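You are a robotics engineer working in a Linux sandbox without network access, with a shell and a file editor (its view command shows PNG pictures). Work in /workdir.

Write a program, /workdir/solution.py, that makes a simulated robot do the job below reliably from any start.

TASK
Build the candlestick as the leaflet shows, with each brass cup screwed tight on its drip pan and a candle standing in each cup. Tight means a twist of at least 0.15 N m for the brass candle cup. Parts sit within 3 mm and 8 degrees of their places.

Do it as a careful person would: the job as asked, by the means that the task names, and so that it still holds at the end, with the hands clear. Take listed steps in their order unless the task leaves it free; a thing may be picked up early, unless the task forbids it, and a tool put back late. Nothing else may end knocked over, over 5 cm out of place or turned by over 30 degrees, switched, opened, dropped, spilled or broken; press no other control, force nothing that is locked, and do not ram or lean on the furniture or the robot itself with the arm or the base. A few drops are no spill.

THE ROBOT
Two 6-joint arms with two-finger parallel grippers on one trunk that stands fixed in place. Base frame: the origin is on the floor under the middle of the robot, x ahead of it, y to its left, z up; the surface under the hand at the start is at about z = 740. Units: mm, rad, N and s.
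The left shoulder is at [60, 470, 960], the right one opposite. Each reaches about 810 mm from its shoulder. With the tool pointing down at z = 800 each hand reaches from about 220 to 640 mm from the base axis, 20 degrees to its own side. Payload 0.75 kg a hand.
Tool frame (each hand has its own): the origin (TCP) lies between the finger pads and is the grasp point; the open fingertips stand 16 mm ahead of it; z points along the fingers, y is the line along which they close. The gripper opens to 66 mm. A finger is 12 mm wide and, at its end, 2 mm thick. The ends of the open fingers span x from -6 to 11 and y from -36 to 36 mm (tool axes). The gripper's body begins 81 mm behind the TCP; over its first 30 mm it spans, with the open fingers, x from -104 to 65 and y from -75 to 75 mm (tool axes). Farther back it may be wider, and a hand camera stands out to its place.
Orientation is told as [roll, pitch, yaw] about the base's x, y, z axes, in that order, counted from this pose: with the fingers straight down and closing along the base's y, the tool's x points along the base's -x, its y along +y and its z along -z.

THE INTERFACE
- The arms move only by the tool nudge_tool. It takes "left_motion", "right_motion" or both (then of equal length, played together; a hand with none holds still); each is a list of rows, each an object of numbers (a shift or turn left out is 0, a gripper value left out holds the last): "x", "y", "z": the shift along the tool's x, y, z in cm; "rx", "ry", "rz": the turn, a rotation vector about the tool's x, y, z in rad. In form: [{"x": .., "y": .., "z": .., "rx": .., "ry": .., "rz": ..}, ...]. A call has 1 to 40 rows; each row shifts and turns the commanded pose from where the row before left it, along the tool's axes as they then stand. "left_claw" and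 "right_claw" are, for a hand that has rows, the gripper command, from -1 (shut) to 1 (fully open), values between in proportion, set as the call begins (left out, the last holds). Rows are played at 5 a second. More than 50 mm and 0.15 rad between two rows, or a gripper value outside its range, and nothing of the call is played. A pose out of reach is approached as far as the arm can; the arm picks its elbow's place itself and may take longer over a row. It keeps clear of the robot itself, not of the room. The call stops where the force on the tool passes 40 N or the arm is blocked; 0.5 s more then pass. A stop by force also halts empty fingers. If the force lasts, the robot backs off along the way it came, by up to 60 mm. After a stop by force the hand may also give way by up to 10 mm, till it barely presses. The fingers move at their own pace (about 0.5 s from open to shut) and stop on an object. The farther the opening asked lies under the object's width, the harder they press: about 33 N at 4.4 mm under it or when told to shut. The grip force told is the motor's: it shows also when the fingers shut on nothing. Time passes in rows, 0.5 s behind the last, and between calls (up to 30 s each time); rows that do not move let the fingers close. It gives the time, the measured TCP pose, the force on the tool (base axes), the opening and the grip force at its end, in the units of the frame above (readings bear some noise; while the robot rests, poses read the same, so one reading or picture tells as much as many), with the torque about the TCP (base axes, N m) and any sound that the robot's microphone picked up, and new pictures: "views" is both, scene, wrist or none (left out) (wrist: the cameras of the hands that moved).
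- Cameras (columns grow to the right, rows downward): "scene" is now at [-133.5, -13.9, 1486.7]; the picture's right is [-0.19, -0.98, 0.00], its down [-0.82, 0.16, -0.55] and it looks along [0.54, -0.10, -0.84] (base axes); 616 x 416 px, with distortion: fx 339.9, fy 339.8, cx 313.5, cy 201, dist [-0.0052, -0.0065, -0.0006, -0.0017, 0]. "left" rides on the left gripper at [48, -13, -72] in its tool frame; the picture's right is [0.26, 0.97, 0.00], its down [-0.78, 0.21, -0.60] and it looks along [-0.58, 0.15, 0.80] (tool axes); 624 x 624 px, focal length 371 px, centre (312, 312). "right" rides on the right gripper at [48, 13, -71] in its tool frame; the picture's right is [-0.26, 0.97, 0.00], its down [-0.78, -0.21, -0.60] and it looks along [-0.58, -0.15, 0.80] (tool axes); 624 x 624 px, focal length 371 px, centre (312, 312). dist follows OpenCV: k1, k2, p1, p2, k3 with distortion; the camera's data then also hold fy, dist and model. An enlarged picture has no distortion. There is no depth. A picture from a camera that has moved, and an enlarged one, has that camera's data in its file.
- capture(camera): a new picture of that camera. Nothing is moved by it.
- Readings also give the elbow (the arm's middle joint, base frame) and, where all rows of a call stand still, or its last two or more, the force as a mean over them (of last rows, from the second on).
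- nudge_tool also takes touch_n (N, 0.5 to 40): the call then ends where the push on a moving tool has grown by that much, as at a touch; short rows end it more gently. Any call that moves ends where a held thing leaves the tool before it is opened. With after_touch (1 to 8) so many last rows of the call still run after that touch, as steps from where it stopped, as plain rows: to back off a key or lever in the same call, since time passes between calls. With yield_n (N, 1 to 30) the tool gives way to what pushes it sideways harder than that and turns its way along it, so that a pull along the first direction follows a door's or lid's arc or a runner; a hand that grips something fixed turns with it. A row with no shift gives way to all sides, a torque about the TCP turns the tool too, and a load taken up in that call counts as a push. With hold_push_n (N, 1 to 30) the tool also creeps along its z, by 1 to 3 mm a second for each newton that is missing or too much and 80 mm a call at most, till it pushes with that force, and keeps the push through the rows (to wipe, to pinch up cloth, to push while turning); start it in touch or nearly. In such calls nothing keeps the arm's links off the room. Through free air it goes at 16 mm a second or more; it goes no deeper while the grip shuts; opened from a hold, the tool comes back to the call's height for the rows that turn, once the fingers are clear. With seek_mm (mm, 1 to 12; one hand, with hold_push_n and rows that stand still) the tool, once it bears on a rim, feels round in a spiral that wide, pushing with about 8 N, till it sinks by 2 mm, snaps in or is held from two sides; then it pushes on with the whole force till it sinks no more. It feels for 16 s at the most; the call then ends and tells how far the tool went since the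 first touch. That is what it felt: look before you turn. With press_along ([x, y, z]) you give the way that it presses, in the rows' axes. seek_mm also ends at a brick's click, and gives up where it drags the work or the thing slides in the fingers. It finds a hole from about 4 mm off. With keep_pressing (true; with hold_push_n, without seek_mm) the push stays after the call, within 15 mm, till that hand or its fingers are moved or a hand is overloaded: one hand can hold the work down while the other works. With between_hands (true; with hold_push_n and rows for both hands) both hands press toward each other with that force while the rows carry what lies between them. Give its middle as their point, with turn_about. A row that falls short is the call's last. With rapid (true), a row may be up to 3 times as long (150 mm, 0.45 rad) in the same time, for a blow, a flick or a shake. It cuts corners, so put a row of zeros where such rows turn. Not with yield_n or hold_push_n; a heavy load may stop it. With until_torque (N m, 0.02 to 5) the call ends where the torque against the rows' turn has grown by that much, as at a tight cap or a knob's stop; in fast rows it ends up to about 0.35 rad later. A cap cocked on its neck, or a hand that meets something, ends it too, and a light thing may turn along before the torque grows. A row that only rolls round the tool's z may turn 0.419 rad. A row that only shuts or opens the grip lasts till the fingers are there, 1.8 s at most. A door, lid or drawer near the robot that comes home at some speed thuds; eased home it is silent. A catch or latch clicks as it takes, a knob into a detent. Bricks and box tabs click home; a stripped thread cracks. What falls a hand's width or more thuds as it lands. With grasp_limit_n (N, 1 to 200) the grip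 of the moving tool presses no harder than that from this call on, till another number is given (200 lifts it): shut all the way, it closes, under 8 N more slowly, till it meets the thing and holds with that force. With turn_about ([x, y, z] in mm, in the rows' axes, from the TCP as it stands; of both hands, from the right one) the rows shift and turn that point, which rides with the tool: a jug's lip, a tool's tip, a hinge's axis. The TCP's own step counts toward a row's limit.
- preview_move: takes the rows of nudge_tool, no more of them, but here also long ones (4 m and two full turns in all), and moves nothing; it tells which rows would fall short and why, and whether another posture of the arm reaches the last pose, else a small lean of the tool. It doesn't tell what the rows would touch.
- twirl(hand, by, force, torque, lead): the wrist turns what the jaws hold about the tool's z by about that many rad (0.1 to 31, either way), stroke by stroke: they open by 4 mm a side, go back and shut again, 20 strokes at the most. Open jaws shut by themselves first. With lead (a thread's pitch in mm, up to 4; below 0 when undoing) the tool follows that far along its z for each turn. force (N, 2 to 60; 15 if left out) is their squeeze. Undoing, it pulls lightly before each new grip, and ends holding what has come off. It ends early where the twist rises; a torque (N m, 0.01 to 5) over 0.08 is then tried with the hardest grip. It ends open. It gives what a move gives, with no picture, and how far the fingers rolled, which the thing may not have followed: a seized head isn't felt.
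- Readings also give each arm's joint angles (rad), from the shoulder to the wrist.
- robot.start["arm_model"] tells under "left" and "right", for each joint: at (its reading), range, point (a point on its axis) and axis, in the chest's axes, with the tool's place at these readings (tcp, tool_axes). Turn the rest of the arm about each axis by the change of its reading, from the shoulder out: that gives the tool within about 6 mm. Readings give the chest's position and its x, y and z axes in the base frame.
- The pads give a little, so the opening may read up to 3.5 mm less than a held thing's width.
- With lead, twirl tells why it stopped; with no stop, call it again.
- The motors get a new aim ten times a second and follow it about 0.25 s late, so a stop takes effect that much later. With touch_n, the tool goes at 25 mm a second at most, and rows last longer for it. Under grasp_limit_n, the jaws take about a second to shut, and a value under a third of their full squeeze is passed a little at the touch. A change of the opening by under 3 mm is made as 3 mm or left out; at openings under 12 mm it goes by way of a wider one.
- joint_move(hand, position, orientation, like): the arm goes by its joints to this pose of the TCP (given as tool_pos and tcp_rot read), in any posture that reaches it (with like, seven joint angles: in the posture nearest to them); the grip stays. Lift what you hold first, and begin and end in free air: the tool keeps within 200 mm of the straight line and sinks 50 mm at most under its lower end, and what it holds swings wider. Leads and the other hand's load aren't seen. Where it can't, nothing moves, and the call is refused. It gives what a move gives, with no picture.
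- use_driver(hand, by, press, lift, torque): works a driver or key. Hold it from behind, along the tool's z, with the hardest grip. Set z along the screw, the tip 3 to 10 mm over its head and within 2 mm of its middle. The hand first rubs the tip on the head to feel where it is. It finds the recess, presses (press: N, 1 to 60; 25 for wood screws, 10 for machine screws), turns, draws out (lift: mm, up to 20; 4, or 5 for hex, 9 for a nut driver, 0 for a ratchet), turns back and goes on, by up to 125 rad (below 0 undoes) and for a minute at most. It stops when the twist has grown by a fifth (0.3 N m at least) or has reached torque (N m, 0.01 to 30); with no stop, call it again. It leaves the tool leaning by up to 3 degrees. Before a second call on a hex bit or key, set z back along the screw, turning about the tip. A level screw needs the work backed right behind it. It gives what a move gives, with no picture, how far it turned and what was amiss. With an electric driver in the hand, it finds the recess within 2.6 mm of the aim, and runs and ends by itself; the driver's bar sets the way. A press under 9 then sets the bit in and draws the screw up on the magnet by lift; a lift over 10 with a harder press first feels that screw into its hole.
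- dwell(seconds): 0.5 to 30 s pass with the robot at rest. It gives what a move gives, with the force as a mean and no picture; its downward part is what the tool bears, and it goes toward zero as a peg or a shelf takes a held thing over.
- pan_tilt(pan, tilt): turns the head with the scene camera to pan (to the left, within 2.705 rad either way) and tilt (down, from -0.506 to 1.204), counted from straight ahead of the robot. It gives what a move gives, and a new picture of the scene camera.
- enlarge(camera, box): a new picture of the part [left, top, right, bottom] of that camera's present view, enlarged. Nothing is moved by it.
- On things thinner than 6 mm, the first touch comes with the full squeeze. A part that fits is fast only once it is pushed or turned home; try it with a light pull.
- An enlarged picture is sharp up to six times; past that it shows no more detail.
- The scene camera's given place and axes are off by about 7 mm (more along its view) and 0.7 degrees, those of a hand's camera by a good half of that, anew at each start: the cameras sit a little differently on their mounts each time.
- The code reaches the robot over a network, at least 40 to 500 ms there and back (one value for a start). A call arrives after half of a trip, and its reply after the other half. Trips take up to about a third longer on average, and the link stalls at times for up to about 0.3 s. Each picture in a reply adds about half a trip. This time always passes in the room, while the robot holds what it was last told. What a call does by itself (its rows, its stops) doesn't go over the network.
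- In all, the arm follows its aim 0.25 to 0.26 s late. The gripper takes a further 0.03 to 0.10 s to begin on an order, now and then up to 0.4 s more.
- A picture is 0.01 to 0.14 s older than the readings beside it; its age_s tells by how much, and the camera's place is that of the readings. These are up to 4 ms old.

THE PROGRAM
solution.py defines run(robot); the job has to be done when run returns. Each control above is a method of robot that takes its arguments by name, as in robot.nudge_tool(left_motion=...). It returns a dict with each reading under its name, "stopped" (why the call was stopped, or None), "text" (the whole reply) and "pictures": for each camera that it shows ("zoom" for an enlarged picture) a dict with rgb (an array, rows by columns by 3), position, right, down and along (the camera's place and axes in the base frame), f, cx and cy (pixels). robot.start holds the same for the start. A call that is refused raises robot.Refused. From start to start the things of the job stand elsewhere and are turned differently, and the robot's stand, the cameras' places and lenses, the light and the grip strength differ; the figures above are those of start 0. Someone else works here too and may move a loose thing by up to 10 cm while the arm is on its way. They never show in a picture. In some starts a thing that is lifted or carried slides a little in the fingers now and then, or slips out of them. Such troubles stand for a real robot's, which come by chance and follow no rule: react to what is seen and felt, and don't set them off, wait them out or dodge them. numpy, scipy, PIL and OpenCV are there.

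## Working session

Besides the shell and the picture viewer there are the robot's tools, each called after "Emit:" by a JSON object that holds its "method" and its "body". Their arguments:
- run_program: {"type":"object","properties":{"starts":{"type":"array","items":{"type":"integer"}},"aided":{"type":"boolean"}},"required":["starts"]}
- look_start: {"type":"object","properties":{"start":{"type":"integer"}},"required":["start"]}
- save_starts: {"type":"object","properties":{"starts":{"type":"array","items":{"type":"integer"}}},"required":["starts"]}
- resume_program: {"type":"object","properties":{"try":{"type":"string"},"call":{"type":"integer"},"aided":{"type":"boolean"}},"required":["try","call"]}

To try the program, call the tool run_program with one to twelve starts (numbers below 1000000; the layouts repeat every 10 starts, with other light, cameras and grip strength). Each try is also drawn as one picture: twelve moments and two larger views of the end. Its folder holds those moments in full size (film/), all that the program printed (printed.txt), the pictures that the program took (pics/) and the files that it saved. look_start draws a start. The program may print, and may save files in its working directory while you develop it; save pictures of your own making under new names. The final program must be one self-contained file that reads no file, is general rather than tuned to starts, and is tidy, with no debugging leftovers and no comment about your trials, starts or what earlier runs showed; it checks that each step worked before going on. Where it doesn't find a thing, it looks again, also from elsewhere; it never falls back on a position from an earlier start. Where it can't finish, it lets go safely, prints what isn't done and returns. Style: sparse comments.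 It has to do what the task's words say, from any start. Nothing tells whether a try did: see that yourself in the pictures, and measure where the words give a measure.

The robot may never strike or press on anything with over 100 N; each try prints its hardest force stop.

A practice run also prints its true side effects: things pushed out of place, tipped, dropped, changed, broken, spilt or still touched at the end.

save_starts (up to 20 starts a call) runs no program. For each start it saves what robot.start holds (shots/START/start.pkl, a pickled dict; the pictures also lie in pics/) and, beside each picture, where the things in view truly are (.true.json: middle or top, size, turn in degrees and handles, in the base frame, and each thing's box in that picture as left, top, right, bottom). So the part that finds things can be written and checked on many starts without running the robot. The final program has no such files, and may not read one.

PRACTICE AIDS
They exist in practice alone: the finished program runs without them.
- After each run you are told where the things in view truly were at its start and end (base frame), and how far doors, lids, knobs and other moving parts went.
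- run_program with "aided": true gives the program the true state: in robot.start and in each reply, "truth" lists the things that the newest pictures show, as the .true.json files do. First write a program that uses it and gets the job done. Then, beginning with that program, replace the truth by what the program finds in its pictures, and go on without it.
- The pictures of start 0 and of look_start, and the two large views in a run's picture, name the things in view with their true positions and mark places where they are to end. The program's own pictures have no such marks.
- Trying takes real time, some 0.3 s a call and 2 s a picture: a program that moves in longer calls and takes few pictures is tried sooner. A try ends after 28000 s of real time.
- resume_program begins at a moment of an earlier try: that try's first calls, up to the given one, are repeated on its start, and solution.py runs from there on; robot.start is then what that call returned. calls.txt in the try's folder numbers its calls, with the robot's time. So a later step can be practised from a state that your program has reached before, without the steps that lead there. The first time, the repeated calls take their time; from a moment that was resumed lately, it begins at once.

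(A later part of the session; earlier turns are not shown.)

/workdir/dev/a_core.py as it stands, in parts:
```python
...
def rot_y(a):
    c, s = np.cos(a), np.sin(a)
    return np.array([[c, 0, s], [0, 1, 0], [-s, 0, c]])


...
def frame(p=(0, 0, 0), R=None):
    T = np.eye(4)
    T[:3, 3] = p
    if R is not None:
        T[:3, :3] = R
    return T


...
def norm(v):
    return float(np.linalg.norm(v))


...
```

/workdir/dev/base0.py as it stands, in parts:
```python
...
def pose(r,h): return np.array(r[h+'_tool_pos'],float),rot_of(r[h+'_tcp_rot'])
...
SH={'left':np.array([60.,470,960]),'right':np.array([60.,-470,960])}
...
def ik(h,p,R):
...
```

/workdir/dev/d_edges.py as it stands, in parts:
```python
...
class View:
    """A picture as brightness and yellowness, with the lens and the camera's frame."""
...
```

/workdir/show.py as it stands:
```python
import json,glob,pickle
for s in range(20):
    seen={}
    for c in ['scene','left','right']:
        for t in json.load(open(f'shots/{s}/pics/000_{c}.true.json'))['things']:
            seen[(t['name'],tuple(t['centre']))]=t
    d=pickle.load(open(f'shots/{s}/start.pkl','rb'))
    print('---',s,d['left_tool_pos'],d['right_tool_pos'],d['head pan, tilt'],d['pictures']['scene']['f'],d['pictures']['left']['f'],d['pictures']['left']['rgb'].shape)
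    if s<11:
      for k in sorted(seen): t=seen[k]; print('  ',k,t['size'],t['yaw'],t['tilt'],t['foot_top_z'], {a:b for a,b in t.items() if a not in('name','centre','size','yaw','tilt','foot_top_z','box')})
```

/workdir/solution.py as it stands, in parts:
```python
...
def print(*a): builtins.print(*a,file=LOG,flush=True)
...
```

```bash
cd /workdir && cat gm.py && python3 -c "
import pickle
c,G=pickle.load(open('G3.pkl','rb'))
print({k:round(float(v),2) for k,v in c.items()})" ; python3 show.py | head -120
```

```text
for f in('a_core','c_shapes','d_edges','dbg'): exec(open(f'/workdir/dev/{f}.py').read())
R0=np.diag([-1.,1,-1])
def tool(r,h): return frame(r[h+'_tool_pos'],Rotation.from_euler('xyz',r[h+'_tcp_rot']).as_matrix()@R0)
def sect(x0,x1,y0,y1,z,x2=None): return [[x0,y0,z],[x1,y0,z],[x1 if x2 is None else x2,y1,z],[x0,y1,z]]
def blades(w):
    b=np.array(sect(-5,5,-.05,1.5,16)+sect(-23.7,14.8,4.9,23.5,-38,16.3))
    return Shape([(b*[1,s,1]+[0,s*w/2,0],BLACK) for s in(1,-1)])
def roots(w):
    b=np.array(sect(-23,15,4.5,24,-36)+sect(-24.5,18,4.5,27,-40)+sect(-26.5,21,4.5,30,-47)+sect(-29,21,5,31,-54)+sect(-31,17,5,32,-60))
    c=np.array(sect(-31,17,5,32,-60)+sect(-31,15,5,32,-78))
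    return Shape([(x*[1,s,1]+[0,s*w/2,0],BLACK) for s in(1,-1) for x in(b,c)])
def finger_fit(v,w,T0):
    best=None
    for dz in(-10,-3,4,11):
        T=shifted(T0,[0,0,dz])
        f=fit_edges(v,[(blades(w),np.eye(4))],T,spread(8,8,8,.005,.005,.005),hiding=[(roots(w),T)],search=40,reaches=(16,10,6,4,3,2))
        if best is None or f.share>best.share: best=f
    return best
def arm(hub0,hub1,reach,seat,top,path,c):
    pieces=[(lathe([(c['rh']-c['ch0'],hub0),(c['rh'],hub0+c['ch0']),(c['rh'],hub1-c['ch']),(c['rh']-c['ch'],hub1)],24),IRON)]
    loops=[(square(c['hole'],hub1),0,1,0)]
    line=spline(path,13); along=np.gradient(line,axis=0,edge_order=2)
    across=along[:,::-1]*[-1,1]/np.linalg.norm(along,axis=1)[:,None]
    for s in(1,-1):
        cuts=[[[s*q[0],y,q[1]] for q in(p+n*c['thick']/2,p-n*c['thick']/2) for y in(-c['width']/2,c['width']/2)] for p,n in zip(line,across)]
        pieces+=[(np.array(a+b),IRON) for a,b in zip(cuts,cuts[1:])]
        pieces+=[(lathe([(c['rp0'],seat-c['plate0']),(c['rp'],seat-c['plate']),(c['rp'],seat)],24,s*reach),IRON),(lathe([(c['rs'],seat),(c['rs'],top-1),(c['rs']-.8,top)],12,s*reach),STEEL)]
    return Shape(pieces,loops)
P0=dict(rh=12.8,ch0=1,ch=1.5,hole=10.8,thick=4.5,width=15.5,rp0=8,plate0=6,rp=12.2,plate=3,rs=2.8,
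 Lh0=31,Lh1=47,Lreach=117.5,Lseat=44,Ltop=57.3,Lz0=38.7,Lz1=35.9,Lz2=21.7,Lz3=8,Lz4=3,Lx5=104,Lx6=114.2,Lx7=117.4,
 Sh0=20,Sh1=52,Sreach=81.5,Sseat=40,Stop=53,Sz0=28,Sz1=25,Sz2=13,Sz3=4.5,Sz4=3,Sx5=73,Sx6=79.5,Sx7=81.5,
 Fr=64,Fh=5,Fz1=13,Fz2=20,Fr3=12,Fz3=22,Fs=10,Ft=137,Ft2=142,Fs2=6,Ftop=157.5,
 B0=13.7,B1=16.8,B2=18.9,B3=19.9,B4=20.4,B5=19.4,B6=16.2,B7=37.25,B8=7.7,B9=40,Bhole=10.7,
 A0=11.1,A1=12.7,A2=13.2,A3=13.5,A4=13.5,Ah=34,Ahole=10.9,
 P0=24.5,P1=25.85,Ph=11,Pin=24.3,Phole=3.5,Pfloor=3,
 C0=9.5,C1=10.5,C2=68,C3=3.5,C4=74,C5=79,C6=10.5,
 Pfr=23.9,Pfz=2.5,U0=10.2,U1=6.7,U2=13.1,U3=11.7,U4=13.3,U5=12,Uh=34)
def shapes(c):
    S={}
    S['long']=arm(c['Lh0'],c['Lh1'],c['Lreach'],c['Lseat'],c['Ltop'],[(10,c['Lz0']),(25,c['Lz1']),(45,c['Lz2']),(65,c['Lz3']),(85,c['Lz4']),(c['Lx5'],9),(c['Lx6'],22),(c['Lx7'],39)],c)
    S['short']=arm(c['Sh0'],c['Sh1'],c['Sreach'],c['Sseat'],c['Stop'],[(10,c['Sz0']),(20,c['Sz1']),(34,c['Sz2']),(47,c['Sz3']),(60,c['Sz4']),(c['Sx5'],9),(c['Sx6'],19),(c['Sx7'],30)],c)
    S['foot']=Shape([(lathe([(c['Fr'],0),(c['Fr'],c['Fh']),(45,c['Fz1']),(25,c['Fz2']),(c['Fr3'],c['Fz3'])],48),IRON),(np.vstack([square(c['Fs'],c['Fz3']),square(c['Fs'],c['Ft']),square(c['Fs2'],c['Ft2'])]),IRON),(lathe([(c['rs'],c['Ft2']),(c['rs'],c['Ftop']-1),(c['rs']-.8,c['Ftop'])],12),STEEL)])
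    S['ball']=Shape([(lathe([(c['B0'],0),(c['B1'],5),(c['B2'],10),(c['B3'],15),(c['B4'],20),(c['B3'],25),(c['B5'],30),(c['B6'],c['B7']),(c['B8'],c['B9'])]),IRON)],[(square(c['Bhole'],c['B9']),0,1,0)])
    h=c['Ah']; S['spacer']=Shape([(lathe([(c['A%d'%min(i,8-i)],h*i/8) for i in range(9)],8),BRASS)],[(square(c['Ahole'],h),0,1,0)])
    S['pan']=Shape([(lathe([(c['P0'],0),(c['P1'],c['Ph'])]),IRON)],[(ring(c['Pin'],c['Ph']),0,1,0),(ring(c['P1'],c['Ph']),0,1,1),(ring(c['Pfr'],c['Pfz']),0,1,-1),(ring(c['Phole'],c['Pfloor'],12),0,1,0)])
    S['beeswax']=Shape([(lathe([(c['C0'],0),(c['C6'],4),(c['C1'],c['C2']),(c['C3'],c['C4'])],24),WAX)],[(ring(c['C1'],c['C2'],24),0,1,1)])
    S['cup']=Shape([(lathe([(c['U0'],0),(c['U0'],c['U1'])],24),BRASS),(lathe([(c['U0'],c['U1']),(c['U2'],c['U3']),(c['U4'],c['Uh'])],24),BRASS)],[(ring(c['U5'],c['Uh'],24),1,1,0)])
    return S
def world(truth):
    W=[]
    for t in truth:
        k=[k for k in('long','short','foot','ball','spacer','pan','beeswax') if k in t['name']]
        if k and t['tilt']<5 and t['foot_top_z'][0]<742: W.append((k[0],frame(list(t['centre'][:2])+[740],rot_z(np.radians(t['yaw'])))))
    return W
def groups():
    G=[]
    for s in range(10):
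        d=pickle.load(open(f'runs/006_start{s}/survey.pkl','rb'))
        G.append(dict(tag=('scene',s),views=[View.of(t) for t in d['tiles'][1:]],W=world(d['truth']),hid=[]))
    for s in(0,1,3,5,7):
        cal=pickle.load(open(f'runs/006_start{s}/cal.pkl','rb')); W=G[s]['W']
        for h in HANDS:
            rs=[r for hh,r in cal if hh==h]
            r0=pickle.load(open(f'shots/{s}/start.pkl','rb')); M=inv(View.of(r0['pictures'][h]).T)@tool(r0,h)
            for r in rs:
                T=View.of(r['pictures'][h]).T@M; r[h+'_tool_pos']=T[:3,3]; r[h+'_tcp_rot']=Rotation.from_matrix(T[:3,:3]@R0).as_euler('xyz'); r[h+'_gripper_width']=66; r[h+'_joint angles']=None
            fs=[finger_fit(View.of(r['pictures'][h]),r[h+'_gripper_width'],inv(View.of(r['pictures'][h]).T)@tool(r,h)) for r in rs[:4]]
            f=max(fs,key=lambda f:f.share)
            for r in rs:
                Wr=world(r['truth']); Wr+=[w for w in W if not any(w[0]==u[0] and (w[0] not in('pan','beeswax') or norm(w[1][:3,3]-u[1][:3,3])<20) for u in Wr)]
                G.append(dict(tag=('cal',s,h),views=[View.of(r['pictures'][h])],W=Wr,hid=[(blades(66),f.T),(roots(66),f.T)],mount=f.T,q=r[h+'_joint angles'],tool=tool(r,h)))
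    for name,s in(('007_start6',6),('009_start4',4)):
        for n,X,h,r,z in pickle.load(open(f'runs/{name}/close.pkl','rb')):
            v=View.of(r['pictures'][h]); f=finger_fit(v,66,inv(v.T)@tool(r,h))
            G.append(dict(tag=('close',s,h,n),views=[v,View.of(z)],W=world(r['truth']),hid=[(blades(66),f.T),(roots(66),f.T)],mount=f.T,q=r[h+'_joint angles'],tool=tool(r,h)))
    return G
if __name__=='__main__':
    G=groups(); S=shapes(P0)
    for g in G:
        v=g['views'][1 if g['tag'][0]=='scene' else 0]; T=inv(v.T); mid=frame(v.T[:3,3]+v.T[:3,2]*(700 if g['tag'][0]=='scene' else 60))
        grp=[(S[k],inv(mid)@F) for k,F in g['W']]; best=None
        for roll in((0,) if g['tag'][0]=='scene' else (-.05,0,.05)):
            f=fit_edges(v,grp,frame(R=rot_z(roll))@T@mid,spread(10,10,10,.04,.04,.04),hiding=g['hid'],search=50,reaches=(14,10,7,5,4,3,2))
            if best is None or f.count>best.count: best=f
        g['T']=best.T@inv(mid); g['share']=best.share; g['count']=best.count
        for v in g['views']: v._layers=None
    print([(g['tag'],round(g['share'],2),g['count']) for g in G if g['share']<0.5])
    pickle.dump(G,open('G.pkl','wb'))
{'rh': 12.9, 'ch0': 2.36, 'ch': 1.6, 'hole': 10.84, 'thick': 4.47, 'width': 15.63, 'rp0': 7.81, 'plate0': 7.11, 'rp': 11.92, 'plate': 3.07, 'rs': 2.89, 'Lh0': 30.04, 'Lh1': 46.6, 'Lreach': 117.93, 'Lseat': 44.55, 'Ltop': 57.37, 'Lz0': 38.62, 'Lz1': 36.01, 'Lz2': 21.56, 'Lz3': 7.45, 'Lz4': 2.71, 'Lx5': 105.27, 'Lx6': 114.7, 'Lx7': 117.97, 'Sh0': 22.04, 'Sh1': 54.62, 'Sreach': 81.86, 'Sseat': 34.68, 'Stop': 47.23, 'Sz0': 30.88, 'Sz1': 28.21, 'Sz2': 14.98, 'Sz3': 5.11, 'Sz4': 1.88, 'Sx5': 75.67, 'Sx6': 80.42, 'Sx7': 82.18, 'Fr': 62.66, 'Fh': 6.93, 'Fz1': 14.03, 'Fz2': 19.86, 'Fr3': 12.0, 'Fz3': 22.0, 'Fs': 9.63, 'Ft': 138.02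, 'Ft2': 143.06, 'Fs2': 5.62, 'Ftop': 157.38, 'B0': 14.33, 'B1': 17.13, 'B2': 19.29, 'B3': 20.14, 'B4': 20.82, 'B5': 19.68, 'B6': 16.34, 'B7': 37.37, 'B8': 7.67, 'B9': 39.99, 'Bhole': 10.8, 'A0': 10.96, 'A1': 12.54, 'A2': 13.14, 'A3': 13.33, 'A4': 13.47, 'Ah': 34.04, 'Ahole': 10.85, 'P0': 24.7, 'P1': 26.31, 'Ph': 10.82, 'Pin': 24.77, 'Phole': 3.73, 'Pfloor': 2.27, 'C0': 9.02, 'C1': 10.39, 'C2': 71.94, 'C3': 4.12, 'C4': 78.92, 'C5': 78.58, 'C6': 10.36, 'Pfr': 23.9, 'Pfz': 4.17, 'U0': 10.2, 'U1': 6.7, 'U2': 13.1, 'U3': 11.7, 'U4': 13.3, 'U5': 12.0, 'Uh': 34.0}
--- 0 [352.7, 28.9, 957.0] [367.8, -250.5, 1041.6] [-0.187, 0.99] 339.9 371.1 (624, 624, 3)
   ('beeswax candle', (344.0, -313.0, 779.0)) [21.0, 21.0, 79.0] 104.0 0 [740.0, 819.0] {}
   ('beeswax candle', (377.0, -75.0, 779.0)) [21.0, 21.0, 79.0] -37.0 0 [740.0, 819.0] {}
   ('beeswax candle', (481.0, -221.0, 779.0)) [21.0, 21.0, 79.0] -45.0 0 [740.0, 819.0] {}
   ('beeswax candle', (517.0, -134.0, 779.0)) [21.0, 21.0, 79.0] -18.0 0 [740.0, 819.0] {}
   ('beeswax candle', (526.0, -342.0, 779.0)) [21.0, 21.0, 79.0] -162.0 0 [740.0, 819.0] {}
   ('brass candle cup', (404.0, 29.0, 753.0)) [27.0, 27.0, 34.0] -19.0 90 [740.0, 767.0] {}
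   ('brass spacer', (622.0, -162.0, 757.0)) [26.0, 26.0, 34.0] -176.0 0 [740.0, 774.0] {}
   ('candlestick foot', (556.0, -28.0, 819.0)) [128.0, 128.0, 158.0] -9.0 0 [740.0, 897.0] {}
   ('drip pan', (345.0, 299.0, 745.0)) [52.0, 52.0, 11.0] 69.0 0 [740.0, 751.0] {}
   ('drip pan', (387.0, 200.0, 745.0)) [52.0, 52.0, 11.0] 64.0 0 [740.0, 751.0] {}
   ('drip pan', (529.0, 264.0, 745.0)) [52.0, 52.0, 11.0] 25.0 0 [740.0, 751.0] {}
   ('drip pan', (534.0, 181.0, 745.0)) [52.0, 52.0, 11.0] -3.0 0 [740.0, 751.0] {}
   ('drip pan', (626.0, 253.0, 745.0)) [52.0, 52.0, 11.0] -19.0 0 [740.0, 751.0] {}
   ('iron ball', (675.0, -402.0, 760.0)) [41.0, 41.0, 40.0] 21.0 0 [740.0, 780.0] {}
   ('long candle arm', (310.0, -45.0, 769.0)) [260.0, 25.0, 57.0] -90.0 0 [740.0, 797.0] {}
   ('short candle arm', (377.0, 124.0, 767.0)) [188.0, 25.0, 55.0] 175.0 0 [740.0, 795.0] {}
--- 1 [357.6, 217.6, 1053.7] [277.6, -82.8, 1044.4] [0.393, 0.918] 256.4 371.1 (624, 624, 3)
   ('beeswax candle', (319.0, -43.0, 779.0)) [21.0, 21.0, 79.0] -9.0 0 [740.0, 819.0] {}
   ('beeswax candle', (431.0, -118.0, 779.0)) [21.0, 21.0, 79.0] 130.0 0 [740.0, 819.0] {}
   ('beeswax candle', (468.0, -243.0, 779.0)) [21.0, 21.0, 79.0] 13.0 0 [740.0, 819.0] {}
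   ('beeswax candle', (480.0, -201.0, 779.0)) [21.0, 21.0, 79.0] 49.0 0 [740.0, 819.0] {}
   ('beeswax candle', (529.0, -264.0, 779.0)) [21.0, 21.0, 79.0] -38.0 0 [740.0, 819.0] {}
   ('brass candle cup', (286.0, -161.0, 753.0)) [27.0, 27.0, 34.0] 62.0 90 [740.0, 767.0] {}
   ('brass spacer', (383.0, -95.0, 757.0)) [26.0, 26.0, 34.0] -159.0 0 [740.0, 774.0] {}
   ('candlestick foot', (536.0, 152.0, 819.0)) [128.0, 128.0, 158.0] -73.0 0 [740.0, 897.0] {}
   ('drip pan', (316.0, 334.0, 745.0)) [52.0, 52.0, 11.0] -96.0 0 [740.0, 751.0] {}
   ('drip pan', (351.0, 441.0, 745.0)) [52.0, 52.0, 11.0] -80.0 0 [740.0, 751.0] {}
   ('drip pan', (471.0, 309.0, 745.0)) [52.0, 52.0, 11.0] 38.0 0 [740.0, 751.0] {}
   ('drip pan', (556.0, 310.0, 745.0)) [52.0, 52.0, 11.0] -179.0 0 [740.0, 751.0] {}
   ('drip pan', (663.0, 510.0, 745.0)) [52.0, 52.0, 11.0] -159.0 0 [740.0, 751.0] {}
   ('iron ball', (517.0, -20.0, 760.0)) [41.0, 41.0, 40.0] -104.0 0 [740.0, 780.0] {}
   ('long candle arm', (378.0, 114.0, 769.0)) [260.0, 25.0, 57.0] 67.0 0 [740.0, 797.0] {}
   ('short candle arm', (726.0, 365.0, 767.0)) [188.0, 25.0, 55.0] 28.0 0 [740.0, 795.0] {}
--- 2 [321.8, 148.2, 1035.5] [345.6, -75.8, 1002.9] [0.059, 0.951] 338.7 371.1 (624, 624, 3)
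   ('beeswax candle', (484.0, -284.0, 779.0)) [21.0, 21.0, 79.0] -148.0 0 [740.0, 819.0] {}
   ('beeswax candle', (509.0, -70.0, 779.0)) [21.0, 21.0, 79.0] -98.0 0 [740.0, 819.0] {}
   ('beeswax candle', (597.0, 74.0, 779.0)) [21.0, 21.0, 79.0] 114.0 0 [740.0, 819.0] {}
   ('beeswax candle', (601.0, 23.0, 779.0)) [21.0, 21.0, 79.0] -144.0 0 [740.0, 819.0] {}
   ('beeswax candle', (644.0, -240.0, 779.0)) [21.0, 21.0, 79.0] 122.0 0 [740.0, 819.0] {}
   ('brass candle cup', (522.0, -149.0, 753.0)) [27.0, 27.0, 34.0] -126.0 90 [740.0, 767.0] {}
   ('brass spacer', (529.0, -233.0, 757.0)) [26.0, 26.0, 34.0] 167.0 0 [740.0, 774.0] {}
   ('candlestick foot', (489.0, 87.0, 819.0)) [128.0, 128.0, 158.0] -93.0 0 [740.0, 897.0] {}
   ('drip pan', (325.0, 326.0, 745.0)) [52.0, 52.0, 11.0] 4.0 0 [740.0, 751.0] {}
   ('drip pan', (339.0, 240.0, 745.0)) [52.0, 52.0, 11.0] 174.0 0 [740.0, 751.0] {}
   ('drip pan', (375.0, 128.0, 745.0)) [52.0, 52.0, 11.0] -178.0 0 [740.0, 751.0] {}
   ('drip pan', (413.0, 327.0, 745.0)) [52.0, 52.0, 11.0] -3.0 0 [740.0, 751.0] {}
   ('drip pan', (555.0, 253.0, 745.0)) [52.0, 52.0, 11.0] -71.0 0 [740.0, 751.0] {}
   ('iron ball', (459.0, -17.0, 760.0)) [41.0, 41.0, 40.0] 1.0 0 [740.0, 780.0] {}
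   ('long candle arm', (328.0, -79.0, 769.0)) [260.0, 25.0, 57.0] -103.0 0 [740.0, 797.0] {}
   ('short candle arm', (690.0, 440.0, 767.0)) [188.0, 25.0, 55.0] 49.0 0 [740.0, 795.0] {}
--- 3 [279.3, 78.5, 1080.8] [370.5, -193.7, 984.1] [-0.005, 0.735] 299.8 371.1 (624, 624, 3)
   ('beeswax candle', (395.0, -310.0, 779.0)) [21.0, 21.0, 79.0] -133.0 0 [740.0, 819.0] {}
   ('beeswax candle', (480.0, -372.0, 779.0)) [21.0, 21.0, 79.0] -12.0 0 [740.0, 819.0] {}
   ('beeswax candle', (515.0, -213.0, 779.0)) [21.0, 21.0, 79.0] 179.0 0 [740.0, 819.0] {}
   ('beeswax candle', (567.0, -325.0, 779.0)) [21.0, 21.0, 79.0] -45.0 0 [740.0, 819.0] {}
   ('beeswax candle', (696.0, -86.0, 779.0)) [21.0, 21.0, 79.0] -50.0 0 [740.0, 819.0] {}
   ('brass candle cup', (454.0, -264.0, 753.0)) [27.0, 27.0, 34.0] -176.0 90 [740.0, 767.0] {}
   ('brass spacer', (706.0, -192.0, 757.0)) [26.0, 26.0, 34.0] -45.0 0 [740.0, 774.0] {}
   ('candlestick foot', (556.0, -15.0, 819.0)) [128.0, 128.0, 158.0] -78.0 0 [740.0, 897.0] {}
   ('drip pan', (366.0, 149.0, 745.0)) [52.0, 52.0, 11.0] 158.0 0 [740.0, 751.0] {}
   ('drip pan', (439.0, 322.0, 745.0)) [52.0, 52.0, 11.0] 0.0 0 [740.0, 751.0] {}
   ('drip pan', (471.0, 135.0, 745.0)) [52.0, 52.0, 11.0] -168.0 0 [740.0, 751.0] {}
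   ('drip pan', (552.0, 310.0, 745.0)) [52.0, 52.0, 11.0] -112.0 0 [740.0, 751.0] {}
   ('drip pan', (563.0, 179.0, 745.0)) [52.0, 52.0, 11.0] -101.0 0 [740.0, 751.0] {}
   ('iron ball', (733.0, -261.0, 760.0)) [41.0, 41.0, 40.0] -75.0 0 [740.0, 780.0] {}
   ('long candle arm', (374.0, -46.0, 769.0)) [260.0, 25.0, 57.0] -120.0 0 [740.0, 797.0] {}
   ('short candle arm', (671.0, 298.0, 767.0)) [188.0, 25.0, 55.0] -63.0 0 [740.0, 795.0] {}
--- 4 [278.8, 80.4, 1066.4] [385.5, -223.8, 1024.7] [0.091, 0.827] 277.4 371.1 (624, 624, 3)
   ('beeswax candle', (287.0, -277.0, 779.0)) [21.0, 21.0, 79.0] -40.0 0 [740.0, 819.0] {}
   ('beeswax candle', (390.0, -296.0, 779.0)) [21.0, 21.0, 79.0] 152.0 0 [740.0, 819.0] {}
   ('beeswax candle', (501.0, 83.0, 779.0)) [21.0, 21.0, 79.0] -56.0 0 [740.0, 819.0] {}
   ('beeswax candle', (600.0, -63.0, 779.0)) [21.0, 21.0, 79.0] 20.0 0 [740.0, 819.0] {}
   ('beeswax candle', (714.0, -303.0, 779.0)) [21.0, 21.0, 79.0] 37.0 0 [740.0, 819.0] {}
   ('brass candle cup', (373.0, 117.0, 753.0)) [27.0, 27.0, 34.0] -45.0 90 [740.0, 767.0] {}
   ('brass spacer', (467.0, -115.0, 757.0)) [26.0, 26.0, 34.0] 50.0 0 [740.0, 774.0] {}
   ('candlestick foot', (487.0, -15.0, 819.0)) [128.0, 128.0, 158.0] -88.0 0 [740.0, 897.0] {}
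   ('drip pan', (289.0, 168.0, 745.0)) [52.0, 52.0, 11.0] -140.0 0 [740.0, 751.0] {}
   ('drip pan', (381.0, 299.0, 745.0)) [52.0, 52.0, 11.0] -38.0 0 [740.0, 751.0] {}
   ('drip pan', (512.0, 287.0, 745.0)) [52.0, 52.0, 11.0] -112.0 0 [740.0, 751.0] {}
   ('drip pan', (537.0, 190.0, 745.0)) [52.0, 52.0, 11.0] -22.0 0 [740.0, 751.0] {}
   ('drip pan', (608.0, 334.0, 745.0)) [52.0, 52.0, 11.0] 48.0 0 [740.0, 751.0] {}
   ('iron ball', (376.0, -31.0, 760.0)) [41.0, 41.0, 40.0] 141.0 0 [740.0, 780.0] {}
   ('long candle arm', (307.0, -26.0, 769.0)) [260.0, 25.0, 57.0] -88.0 0 [740.0, 797.0] {}
   ('short candle arm', (628.0, 161.0, 767.0)) [188.0, 25.0, 55.0] 72.0 0 [740.0, 795.0] {}
--- 5 [360.5, 212.9, 993.9] [342.0, -89.9, 998.3] [0.134, 0.866] 329.0 371.1 (624, 624, 3)
   ('beeswax candle', (367.0, 78.0, 779.0)) [21.0, 21.0, 79.0] -141.0 0 [740.0, 819.0] {}
   ('beeswax candle', (428.0, -250.0, 779.0)) [21.0, 21.0, 79.0] 94.0 0 [740.0, 819.0] {}
   ('beeswax candle', (453.0, 0.0, 779.0)) [21.0, 21.0, 79.0] 68.0 0 [740.0, 819.0] {}
   ('beeswax candle', (469.0, -58.0, 779.0)) [21.0, 21.0, 79.0] -73.0 0 [740.0, 819.0] {}
   ('beeswax candle', (535.0, -27.0, 779.0)) [21.0, 21.0, 79.0] 71.0 0 [740.0, 819.0] {}
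   ('brass candle cup', (305.0, -269.0, 753.0)) [27.0, 27.0, 34.0] 89.0 90 [740.0, 767.0] {}
   ('brass spacer', (691.0, -145.0, 757.0)) [26.0, 26.0, 34.0] 103.0 0 [740.0, 774.0] {}
   ('candlestick foot', (571.0, 80.0, 819.0)) [128.0, 128.0, 158.0] -103.0 0 [740.0, 897.0] {}
   ('drip pan', (305.0, 238.0, 745.0)) [52.0, 52.0, 11.0] 166.0 0 [740.0, 751.0] {}
   ('drip pan', (395.0, 241.0, 745.0)) [52.0, 52.0, 11.0] 123.0 0 [740.0, 751.0] {}
   ('drip pan', (508.0, 395.0, 745.0)) [52.0, 52.0, 11.0] 28.0 0 [740.0, 751.0] {}
   ('drip pan', (513.0, 260.0, 745.0)) [52.0, 52.0, 11.0] 162.0 0 [740.0, 751.0] {}
   ('drip pan', (613.0, 221.0, 745.0)) [52.0, 52.0, 11.0] -58.0 0 [740.0, 751.0] {}
   ('iron ball', (509.0, -205.0, 760.0)) [41.0, 41.0, 40.0] 97.0 0 [740.0, 780.0] {}
   ('long candle arm', (305.0, 47.0, 769.0)) [260.0, 25.0, 57.0] 93.0 0 [740.0, 797.0] {}
   ('short candle arm', (611.0, 401.0, 767.0)) [188.0, 25.0, 55.0] 105.0 0 [740.0, 795.0] {}
--- 6 [313.5, 165.2, 1046.9] [269.4, -108.1, 1074.9] [-0.101, 0.768] 305.9 371.1 (624, 624, 3)
   ('beeswax candle', (293.0, -166.0, 779.0)) [21.0, 21.0, 79.0] -11.0 0 [740.0, 819.0] {}
   ('beeswax candle', (421.0, 253.0, 779.0)) [21.0, 21.0, 79.0] -108.0 0 [740.0, 819.0] {}
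   ('beeswax candle', (517.0, -75.0, 779.0)) [21.0, 21.0, 79.0] -142.0 0 [740.0, 819.0] {}
   ('beeswax candle', (653.0, -142.0, 779.0)) [21.0, 21.0, 79.0] -84.0 0 [740.0, 819.0] {}
   ('beeswax candle', (713.0, -192.0, 779.0)) [21.0, 21.0, 79.0] 12.0 0 [740.0, 819.0] {}
   ('brass candle cup', (398.0, 101.0, 753.0)) [27.0, 27.0, 34.0] 169.0 90 [740.0, 767.0] {}
   ('brass spacer', (284.0, -216.0, 757.0)) [26.0, 26.0, 34.0] -99.0 0 [740.0, 774.0] {}
   ('candlestick foot', (513.0, 58.0, 819.0)) [128.0, 128.0, 158.0] -8.0 0 [740.0, 897.0] {}
   ('drip pan', (292.0, 337.0, 745.0)) [52.0, 52.0, 11.0] -94.0 0 [740.0, 751.0] {}
   ('drip pan', (459.0, 333.0, 745.0)) [52.0, 52.0, 11.0] -131.0 0 [740.0, 751.0] {}
   ('drip pan', (556.0, 456.0, 745.0)) [52.0, 52.0, 11.0] -173.0 0 [740.0, 751.0] {}
   ('drip pan', (557.0, 329.0, 745.0)) [52.0, 52.0, 11.0] 64.0 0 [740.0, 751.0] {}
   ('drip pan', (650.0, 330.0, 745.0)) [52.0, 52.0, 11.0] -106.0 0 [740.0, 751.0] {}
   ('iron ball', (389.0, -83.0, 760.0)) [41.0, 41.0, 40.0] -83.0 0 [740.0, 780.0] {}
   ('long candle arm', (344.0, 152.0, 769.0)) [260.0, 25.0, 57.0] -89.0 0 [740.0, 797.0] {}
   ('short candle arm', (569.0, 194.0, 767.0)) [188.0, 25.0, 55.0] -161.0 0 [740.0, 795.0] {}
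--- 7 [395.4, 242.6, 1033.8] [279.9, -75.1, 1078.1] [0.187, 0.859] 299.2 371.1 (624, 624, 3)Exception ignored on flushing sys.stdout:
BrokenPipeError: [Errno 32] Broken pipe
```

View /workdir/start0/pics/000_scene.png

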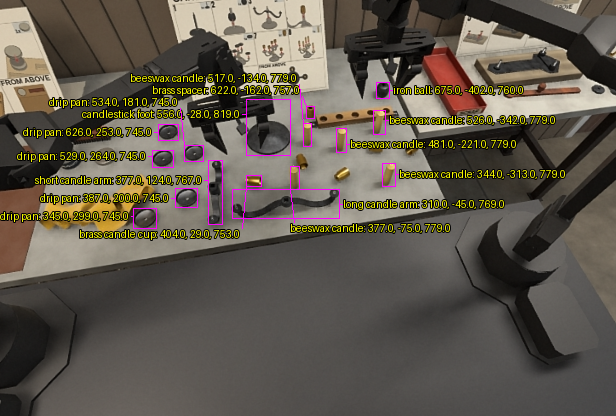

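```bash
cd /workdir && cat > lag.py <<'E'
exec(open('dev/base0.py').read())
np.set_printoptions(suppress=True,linewidth=200,precision=1)
D={}
for s in(0,1,3,5,7):
    L=pickle.load(open(f'runs/006_start{s}/id.pkl','rb'))
    for h in('left','right'):
        prev=None
        for u,n,still,r in L:
            p,R=pose(r,h); q=ik(h,p,R)
            if prev is not None and q is not None:
                for j in(0,1,3,4,5,6):
                    d=q[j]-prev[j]
                    if abs(d)>0.008:
                        w=p-200*R[:,2]; reach=np.hypot(*(w-SH[h])[:2]); fore=300*np.cos(q[1]+q[3]-np.pi/2)
                        D.setdefault((j,int(np.sign(d))),[]).append((1e3*(u[h][j]-q[j]),reach,fore,abs(d)*1e3,n,still,s))
            prev=q
for k in sorted(D):
    a=np.array(D[k])
    for m in(a[:,1]<390,a[:,1]>=390):
        b=a[m]
        if len(b): print(k,len(b),'reach',b[:,1].mean().round(),'fore',b[:,2].mean().round(),'e',b[:,0].mean().round(1),'sd',b[:,0].std().round(1),'small',b[b[:,3]<30,0].mean().round(1),'big',b[b[:,3]>=30,0].mean().round(1) if (b[:,3]>=30).any() else None)
E
python3 lag.py 2>/dev/null; python3 - <<'E'
import pickle
L=pickle.load(open('/workdir/runs/006_start0/id.pkl','rb'))
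print(L[3][3]['text']); print(L[3][3].keys())
E
cat runs/010_start0/calls.txt | head -8; ls runs
```

```text
(0, -1) 13 reach 289.0 fore 290.0 e -0.6 sd 2.6 small -0.6 big None
(0, -1) 17 reach 439.0 fore 293.0 e -3.0 sd 2.1 small -3.0 big None
(0, 1) 16 reach 284.0 fore 292.0 e 2.4 sd 2.4 small 2.4 big None
(0, 1) 28 reach 439.0 fore 294.0 e 1.8 sd 2.2 small 2.0 big -0.9
(1, -1) 35 reach 282.0 fore 292.0 e -27.4 sd 2.7 small -27.8 big -26.3
(1, -1) 32 reach 437.0 fore 295.0 e -40.8 sd 2.9 small -40.8 big -40.5
(1, 1) 39 reach 288.0 fore 290.0 e 1.5 sd 2.3 small 1.7 big 1.2
(1, 1) 39 reach 440.0 fore 293.0 e -5.9 sd 9.3 small -2.8 big -9.5
(3, -1) 28 reach 284.0 fore 292.0 e -14.0 sd 3.2 small -14.1 big -11.4
(3, -1) 45 reach 438.0 fore 294.0 e -10.8 sd 4.8 small -11.7 big -7.8
(3, 1) 25 reach 285.0 fore 290.0 e 0.7 sd 2.7 small 0.7 big None
(3, 1) 33 reach 436.0 fore 294.0 e -0.7 sd 4.4 small -0.7 big -0.1
(4, -1) 17 reach 282.0 fore 292.0 e -1.3 sd 3.3 small -1.3 big None
(4, -1) 16 reach 435.0 fore 294.0 e -1.6 sd 2.2 small -1.6 big None
(4, 1) 16 reach 286.0 fore 291.0 e 1.3 sd 1.5 small 1.3 big None
(4, 1) 19 reach 438.0 fore 294.0 e 2.4 sd 2.8 small 2.4 big None
(5, -1) 20 reach 284.0 fore 291.0 e -2.3 sd 3.3 small -2.3 big None
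(5, -1) 24 reach 437.0 fore 294.0 e -1.8 sd 3.2 small -1.8 big None
(5, 1) 21 reach 284.0 fore 291.0 e 0.5 sd 3.6 small 0.5 big None
(5, 1) 37 reach 439.0 fore 294.0 e 1.4 sd 2.6 small 1.6 big 1.0
(6, -1) 27 reach 284.0 fore 291.0 e 0.2 sd 4.3 small 0.2 big None
(6, -1) 29 reach 438.0 fore 294.0 e -2.3 sd 3.4 small -2.3 big None
(6, 1) 27 reach 283.0 fore 291.0 e 0.6 sd 3.8 small 0.6 big None
(6, 1) 32 reach 440.0 fore 293.0 e 2.4 sd 3.1 small 2.5 big 1.7
time_s: 116.2
left_tool_pos: [328.3, 331.0, 999.4]
left_tcp_rot: [-0.017, -0.094, -0.482]
left_ft_force: [7.3, -4.3, -0.3]
left_mean force: [6.87, -4.42, 0.28]
left_wrist_torque: [-0.06, -0.25, -0.01]
left_gripper_width: 66.0
left_grip_force: 0.0
left_joint angles: [0.466, -0.225, 0.0, 2.023, 0.019, 1.251, -0.023]
left_elbow: [51.9, 474.1, 1266.1]
right_tool_pos: [344.2, -326.9, 1009.9]
right_tcp_rot: [-0.018, -0.154, 0.508]
right_ft_force: [8.3, 4.5, 3.0]
right_mean force: [7.91, 3.9, 2.49]
right_wrist_torque: [-0.14, 0.19, 0.02]
right_gripper_width: 66.0
right_grip_force: 0.0
right_joint angles: [0.475, -0.218, 0.0, 1.984, -0.014, 1.222, -0.028]
right_elbow: [54.0, -472.9, 1265.9]
left joints allow a turn about the tool's z of: [2.967, -2.967]
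right joints allow a turn about the tool's z of: [2.967, -2.967]
chest position: [0.0, 0.0, 960.0]
chest axes: [[1.0, 0.0, 0.0], [0.0, 1.0, 0.0], [0.0, 0.0, 1.0]]
head pan, tilt: [0.002, 0.878]
dict_keys(['stopped', 'text', 'time_s', 'left_tool_pos', 'left_tcp_rot', 'left_ft_force', 'left_mean force', 'left_wrist_torque', 'left_gripper_width', 'left_grip_force', 'left_joint angles', 'left_elbow', 'right_tool_pos', 'right_tcp_rot', 'right_ft_force', 'right_mean force', 'right_wrist_torque', 'right_gripper_width', 'right_grip_force', 'right_joint angles', 'right_elbow', "left joints allow a turn about the tool's z of", "right joints allow a turn about the tool's z of", 'chest position', 'chest axes', 'head pan, tilt', 'truth', 'pictures'])
1 2.1 s joint_move
2 3.6 s joint_move
3 4.6 s nudge_tool
4 5.6 s nudge_tool
5 6.7 s nudge_tool
6 7.7 s nudge_tool
7 8.7 s nudge_tool
8 9.7 s nudge_tool
002_start1
003_start0
004_start0
005_start0
006_start0
006_start1
006_start2
006_start3
006_start4
006_start5
006_start6
006_start7
006_start8
006_start9
007_start6
008_start4
009_start4
010_start0
```

```bash
cd /workdir && cat > dev/b_arm.py <<'E'

# ---------------------------------------------------------------- kinematics

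SHOULDER = {"left": np.array([60.0, 470.0, 960.0]), "right": np.array([60.0, -470.0, 960.0])}
UPPER, FORE, WRIST = 305.9, 300.0, 200.0
ELBOW_OFFSET = 0.1974
DOWNWARD = np.diag([-1.0, 1.0, -1.0])
FLANGE = rot_y(np.pi / 2)
LOWEST = np.array([-2.6, -2.9, 0.22, -2.5, 0.22, -2.9])
HIGHEST = np.array([2.6, -0.18, 2.75, 2.5, 2.1, 2.9])


def turns(axis, angles):
    """Rotation matrices about one coordinate axis, for an array of angles."""
    i, j = (axis + 1) % 3, (axis + 2) % 3
    R = np.zeros(np.shape(angles) + (3, 3))
    R[..., axis, axis] = 1
    R[..., i, i] = R[..., j, j] = np.cos(angles)
    R[..., j, i] = np.sin(angles)
    R[..., i, j] = -R[..., j, i]
    return R


def frames(p, R):
    T = np.zeros(np.broadcast_shapes(np.shape(p)[:-1], np.shape(R)[:-2]) + (4, 4))
    T[..., :3, :3], T[..., :3, 3], T[..., 3, 3] = R, p, 1
    return T


def links(hand, q):
    """Elbow, wrist centre and tool frame for joint angles (swing, upper arm, elbow, roll, pitch, roll)."""
    swing = turns(2, q[..., 0])
    elbow = SHOULDER[hand] + UPPER * (swing @ turns(1, q[..., 1]))[..., 0]
    fore = swing @ turns(1, q[..., 1] + q[..., 2])
    wrist = elbow + FORE * fore[..., 0]
    R = fore @ turns(0, q[..., 3]) @ turns(1, q[..., 4]) @ turns(0, q[..., 5]) @ FLANGE
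    return elbow, wrist, frames(wrist + WRIST * R[..., 2], R)


def forward(hand, q):
    return links(hand, q)[2]


def backward(hand, T):
    """Joint angles for tool frames; out of reach the elbow comes out straight."""
    w = T[..., :3, 3] - WRIST * T[..., :3, 2] - SHOULDER[hand]
    far = np.linalg.norm(w, axis=-1)
    d = np.clip(far, 50, UPPER + FORE - 1e-3)
    swing = np.arctan2(w[..., 1], w[..., 0])
    upper = -np.arcsin(w[..., 2] / far) - np.arccos((UPPER ** 2 + d ** 2 - FORE ** 2) / (2 * UPPER * d))
    bend = np.arccos((d ** 2 - UPPER ** 2 - FORE ** 2) / (2 * UPPER * FORE))
    M = turns(1, -upper - bend) @ turns(2, -swing) @ T[..., :3, :3] @ FLANGE.T
    return np.stack([swing, upper, bend, np.arctan2(M[..., 1, 0], -M[..., 2, 0]),
                     np.arccos(np.clip(M[..., 0, 0], -1, 1)), np.arctan2(M[..., 0, 1], M[..., 0, 2])], -1)


def leeway(q):
    """Distance to the nearest joint limit; below zero the posture is not used."""
    return np.minimum(q - LOWEST, HIGHEST - q).min(-1)


def read_pose(reply, hand):
    return frame(reply[hand + "_tool_pos"], Rotation.from_euler("xyz", reply[hand + "_tcp_rot"]).as_matrix() @ DOWNWARD)
E
cat > st.py <<'E'
for f in('a_core','b_arm','c_shapes','d_edges','dbg'): exec(open(f'/workdir/dev/{f}.py').read())
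r=pickle.load(open('shots/0/start.pkl','rb'))
print(backward('left',read_pose(r,'left')),r['left_joint angles'], np.abs(forward('left',backward('left',read_pose(r,'left')))-read_pose(r,'left')).max())
d=pickle.load(open('runs/006_start0/survey.pkl','rb'))
for t in d['tiles']: print(t['rgb'].shape,t['f'],t['cx'],t['cy'],np.round(t['position']),np.round(t['along'],3), t.get('dist'))
print(d['tiles'][0].keys())
E
python3 st.py; grep -h enlarge runs/006_start0/calls.txt; ls runs/006_start0; grep -n "enlarge" -B3 -A3 runs/006_start0/*.py | head -40
```

```text
[-0.98 -0.71  0.71 -0.    1.58 -0.98] [0.984, 0.667, 0.0, 0.911, 0.002, 1.578, 0.983] 6.394884621840902e-14
(416, 616, 3) 339.9 313.5 201.0 [-125.    0. 1495.] [ 0.64  0.   -0.77] [-0.01 -0.01 -0.   -0.    0.  ]
(417, 616, 3) 1300.4 763.1 357.6 [-125.    0. 1495.] [ 0.64  0.   -0.77] None
(417, 616, 3) 1298.7 307.4 355.7 [-125.    0. 1495.] [ 0.64  0.   -0.77] None
(417, 616, 3) 1290.8 -146.5 355.1 [-125.    0. 1495.] [ 0.64  0.   -0.77] None
(417, 616, 3) 1295.7 868.6 45.7 [-125.    0. 1495.] [ 0.64  0.   -0.77] None
(417, 616, 3) 1297.7 307.3 45.8 [-125.    0. 1495.] [ 0.64  0.   -0.77] None
(417, 616, 3) 1285.4 -252.0 46.0 [-125.    0. 1495.] [ 0.64  0.   -0.77] None
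dict_keys(['position', 'right', 'down', 'along', 'f', 'cx', 'cy', 'fy', 'dist', 'model', 'age_s', 'rgb'])
4 6.0 s enlarge
5 6.4 s enlarge
6 6.9 s enlarge
7 7.3 s enlarge
8 7.8 s enlarge
9 8.3 s enlarge
cal.pkl
calls.txt
film
film.png
id.pkl
pics
printed.txt
solution.py
survey.pkl
63-    tiles=[p]
64-    for X in ([640,370,760],[640,0,760],[640,-370,760],[350,380,750],[350,0,750],[350,-380,750]):
65-        c=px(p,X); w=p['f']/1300*308; hh=w*416/616
66:        tiles.append(robot.enlarge(camera='scene',box=[int(c[0]-w),int(c[1]-hh),int(c[0]+w),int(c[1]+hh)])['pictures']['zoom'])
67-    pickle.dump(dict(tiles=tiles,truth=robot.start['truth']+r['truth']),open('survey.pkl','wb'))
68-    print('real',time.time()-t0)
69-    ft=[t for t in r['truth'] if 'foot' in t['name']][0]['centre']
```

```bash
cd /workdir && cp dev/c_shapes.py dev/c_old.py && sed -i "s/'a_core','c_shapes'/'a_core','c_old'/" gm.py && cat > dev/c_shapes.py <<'E'

# ---------------------------------------------------------------- shapes of the parts

IRON, BRASS, WAX, STEEL, BLACK, LINE = range(6)


def ring(r, z, n=32, x=0.0, phase=0.0):
    a = phase + np.arange(n) * 2 * np.pi / n
    return np.stack([x + r * np.cos(a), r * np.sin(a), np.full(n, float(z))], 1)


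def square(side, z):
    return ring(side / np.sqrt(2), z, 4, phase=np.pi / 4)


def lathe(profile, n=32, x=0.0):
    return np.vstack([ring(r, z, n, x) for r, z in profile])


def balls(centres, r):
    return np.c_[centres, np.full(len(centres), float(r))]


def column(r, low, high, x=0.0):
    return balls([(x, 0, z) for z in np.linspace(low, high, int((high - low) / r) + 2)], r)


class Shape:
    """Convex pieces (points, stuff) and inner outlines (points, piece, side they show on, near or far half)."""

    def __init__(self, pieces, loops=()):
        self.V = np.vstack([p[0] for p in list(pieces) + list(loops)])
        ends = np.cumsum([0] + [len(p[0]) for p in list(pieces) + list(loops)])
        spans = list(zip(ends[:-1], ends[1:]))
        self.pieces = [(a, b, p[1]) for (a, b), p in zip(spans, pieces)]
        self.loops = [(a, b) + tuple(p[1:]) for (a, b), p in zip(spans[len(pieces):], loops)]
        self.middle = (self.V.min(0) + self.V.max(0)) / 2
        self.radius = float(np.linalg.norm(self.V - self.middle, axis=1).max())
        self.stuff = pieces[0][1]


class Kind:
    """A kind of part: its shape, spheres that cover it, its turn symmetry (0: round) and where the fingers take it.

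    grip is (height on the axis, how far ahead of the TCP that point lies, width, first and step of the closing lines).
    """

    def __init__(self, name, shape, spheres, symmetry, grip, count=1, side=None):
        self.name, self.shape, self.spheres, self.symmetry = name, shape, np.vstack(spheres), symmetry
        self.grip, self.count, self.side = grip, count, side
        self.height = float(shape.V[:, 2].max())


def stud(top, length, x=0.0):
    return lathe([(2.89, top - length), (2.89, top - 1.0), (2.09, top)], 12, x), STEEL


def arm_kind(name, low, high, reach, seat, top, path, grip):
    """The origin is under the hub; the path is the middle line of one strap."""
    pieces = [(lathe([(10.5, 0), (12.9, 2.36), (12.9, high - low - 1.6), (11.3, high - low)], 24), IRON)]
    path = np.array(path) - [0, low]
    k = np.r_[0, np.cumsum(np.linalg.norm(np.diff(path, axis=0), axis=1) ** 0.5)]
    line = CubicSpline(k, path, bc_type="natural")(np.linspace(0, k[-1], 13))
    along = np.gradient(line, axis=0, edge_order=2)
    across = along[:, ::-1] * [-1, 1] / np.linalg.norm(along, axis=1)[:, None]
    seat, top = seat - low, top - low
    spheres = [column(13.5, 7, high - low - 7)]
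    for s in (1, -1):
        cuts = [[[s * q[0], y, q[1]] for q in (p + 2.24 * n, p - 2.24 * n) for y in (-7.8, 7.8)] for p, n in zip(line, across)]
        pieces += [(np.array(a + b), IRON) for a, b in zip(cuts, cuts[1:])]
        pieces += [(lathe([(7.8, seat - 7.1), (11.9, seat - 3.1), (11.9, seat)], 24, s * reach), IRON), stud(top, top - seat, s * reach)]
        spheres += [balls(np.c_[s * line[1:, 0], np.zeros(12), line[1:, 1]], 8.5),
                    [(s * reach, 0, seat - 5, 12), (s * reach, 0, top - 5, 5)]]
    kind = Kind(name, Shape(pieces, [(square(10.84, high - low), 0, 1, 0)]), spheres, 2, grip, side=8.0)
    kind.reach, kind.seat, kind.hub, kind.stud = reach, seat, high - low, top - seat
    return kind


POST_TOP, POST_SQUARE, POST_BASE = 157.4, 138.0, 22.0
FOOT = Kind("foot", Shape([(lathe([(63.2, 0), (62.7, 6.9), (45, 14.0), (25, 19.9), (12, POST_BASE)], 48), IRON),
                           (np.vstack([square(9.63, POST_BASE), square(9.63, POST_SQUARE), square(5.62, 143.1)]), IRON),
                           stud(POST_TOP, 14.3)]),
            [balls(ring(50, -2, 20), 14.5), balls(ring(28, -2, 8), 22), [(0, 0, 0, 24)], column(7, 26, 151)],
            4, (70, 0, 9.6, 0, np.pi / 2))
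BALL = Kind("ball", Shape([(lathe([(14.3, 0), (17.1, 5), (19.3, 10), (20.2, 15), (20.8, 20), (20.2, 25), (19.6, 30),
                                   (16.3, 37.4), (7.7, 40)]), IRON)], [(square(10.8, 40), 0, 1, 0)]),
            [[(0, 0, 20, 22)]], 4, (20, 10, 41, 0, np.pi / 12), side=20.6)
SPACER = Kind("spacer", Shape([(lathe(zip((11, 12.5, 13.1, 13.3, 13.5, 13.3, 13.1, 12.5, 11), np.linspace(0, 34, 9)), 8), BRASS)],
                              [(square(10.85, 34), 0, 1, 0)]),
              [column(14, 8, 26)], 4, (18, 6, 25, np.pi / 8, np.pi / 4), side=12.4)
LONG = arm_kind("long arm", 30.04, 46.6, 117.9, 44.55, 57.4, [(10, 38.6), (25, 36), (45, 21.6), (65, 7.5), (85, 2.7), (105.3, 9),
                                                              (114.7, 22), (118, 39)], (8.5, 9, 25.8, 0, np.pi))
SHORT = arm_kind("short arm", 22.04, 54.6, 81.9, 34.7, 47.2, [(10, 30.9), (20, 28.2), (34, 15), (47, 5.1), (60, 1.9), (75.7, 9),
                                                              (80.4, 19), (82.2, 30)], (20, 6, 25.8, 0, np.pi))
PAN = Kind("pan", Shape([(lathe([(21.5, 0), (24.65, 2.35), (26, 10.87)]), IRON)],
                        [(ring(24.45, 10.87), 0, 1, 0), (ring(26, 10.87), 0, 1, 1), (ring(23.7, 3.4), 0, 1, -1),
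                         (ring(3.66, 3, 12), 0, 1, 0)]),
           [balls(ring(18, 5, 10), 9), [(0, 0, 2, 9)]], 0, (8, 11.5, 52, 0, np.pi / 12), 5)
CUP = Kind("cup", Shape([(lathe([(10.3, 0), (10.3, 6.9)], 24), BRASS), (lathe([(10.3, 6.9), (13.1, 11.9), (13.3, 34.4)], 24), BRASS)],
                        [(ring(12, 34.4, 24), 1, 1, 0)]),
           [column(14, 9, 26)], 0, (24, 6.5, 26.5, 0, np.pi / 12), 5, side=13.3)
CANDLE = Kind("candle", Shape([(lathe([(9, 0), (10.4, 4), (10.4, 71.9), (4.1, 78.9)], 24), WAX)], [(ring(10.4, 71.9, 24), 0, 1, 1)]),
              [column(11, 8, 72), [(0, 0, 82, 4)]], 0, (58, 2, 20.8, 0, np.pi / 12), 5, side=10.4)
KINDS = (FOOT, BALL, LONG, SPACER, SHORT, PAN, CUP, CANDLE)


def section(z, back, front, inner, outer):
    return [[x, y, z] for x in (back, front) for y in (inner, outer)]


def jaws(width, *sections):
    return Shape([(np.array(sum(piece, [])) * [1, s, 1] + [0, s * width / 2, 0], BLACK) for s in (1, -1) for piece in sections])


def blades(width):
    return jaws(width, (section(16, -5, 5, -0.05, 1.5), [[-23.7, 4.9, -38], [14.8, 4.9, -38], [16.3, 23.5, -38], [-23.7, 23.5, -38]]))


def roots(width):
    return jaws(width, (section(-36, -23, 15, 4.5, 24), section(-40, -24.5, 18, 4.5, 27), section(-47, -26.5, 21, 4.5, 30),
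                        section(-54, -29, 21, 5, 31), section(-60, -31, 17, 5, 32)),
                (section(-60, -31, 17, 5, 32), section(-78, -31, 15, 5, 32)))
E
cat > st.py <<'E'
for f in('a_core','b_arm','c_shapes','d_edges','dbg'): exec(open(f'/workdir/dev/{f}.py').read())
def stitch(tiles,f=1100):
    vs=[View.of(t) for t in tiles]
    lo=np.min([(0-v.c)/v.f for v in vs],0); hi=np.max([([v.w,v.h]-v.c)/v.f for v in vs],0)
    size=((hi-lo)*f).astype(int); c=-lo*f
    out=np.zeros((size[1],size[0],3),np.uint8)
    for v in vs:
        k=f/v.f; M=np.float32([[k,0,c[0]-k*v.c[0]],[0,k,c[1]-k*v.c[1]]])
        cv2.warpAffine(v.rgb,M,tuple(size),out,cv2.INTER_LINEAR,cv2.BORDER_TRANSPARENT)
    return View(out,f,c[0],c[1],vs[0].T)
if __name__=='__main__':
  for s in(0,):
    d=pickle.load(open(f'runs/006_start{s}/survey.pkl','rb'))
    v=stitch(d['tiles'][1:]); print(v.rgb.shape)
    cv2.imwrite('m.png',v.rgb[...,::-1])
E
python3 st.py
```

```text
(620, 1480, 3)
```

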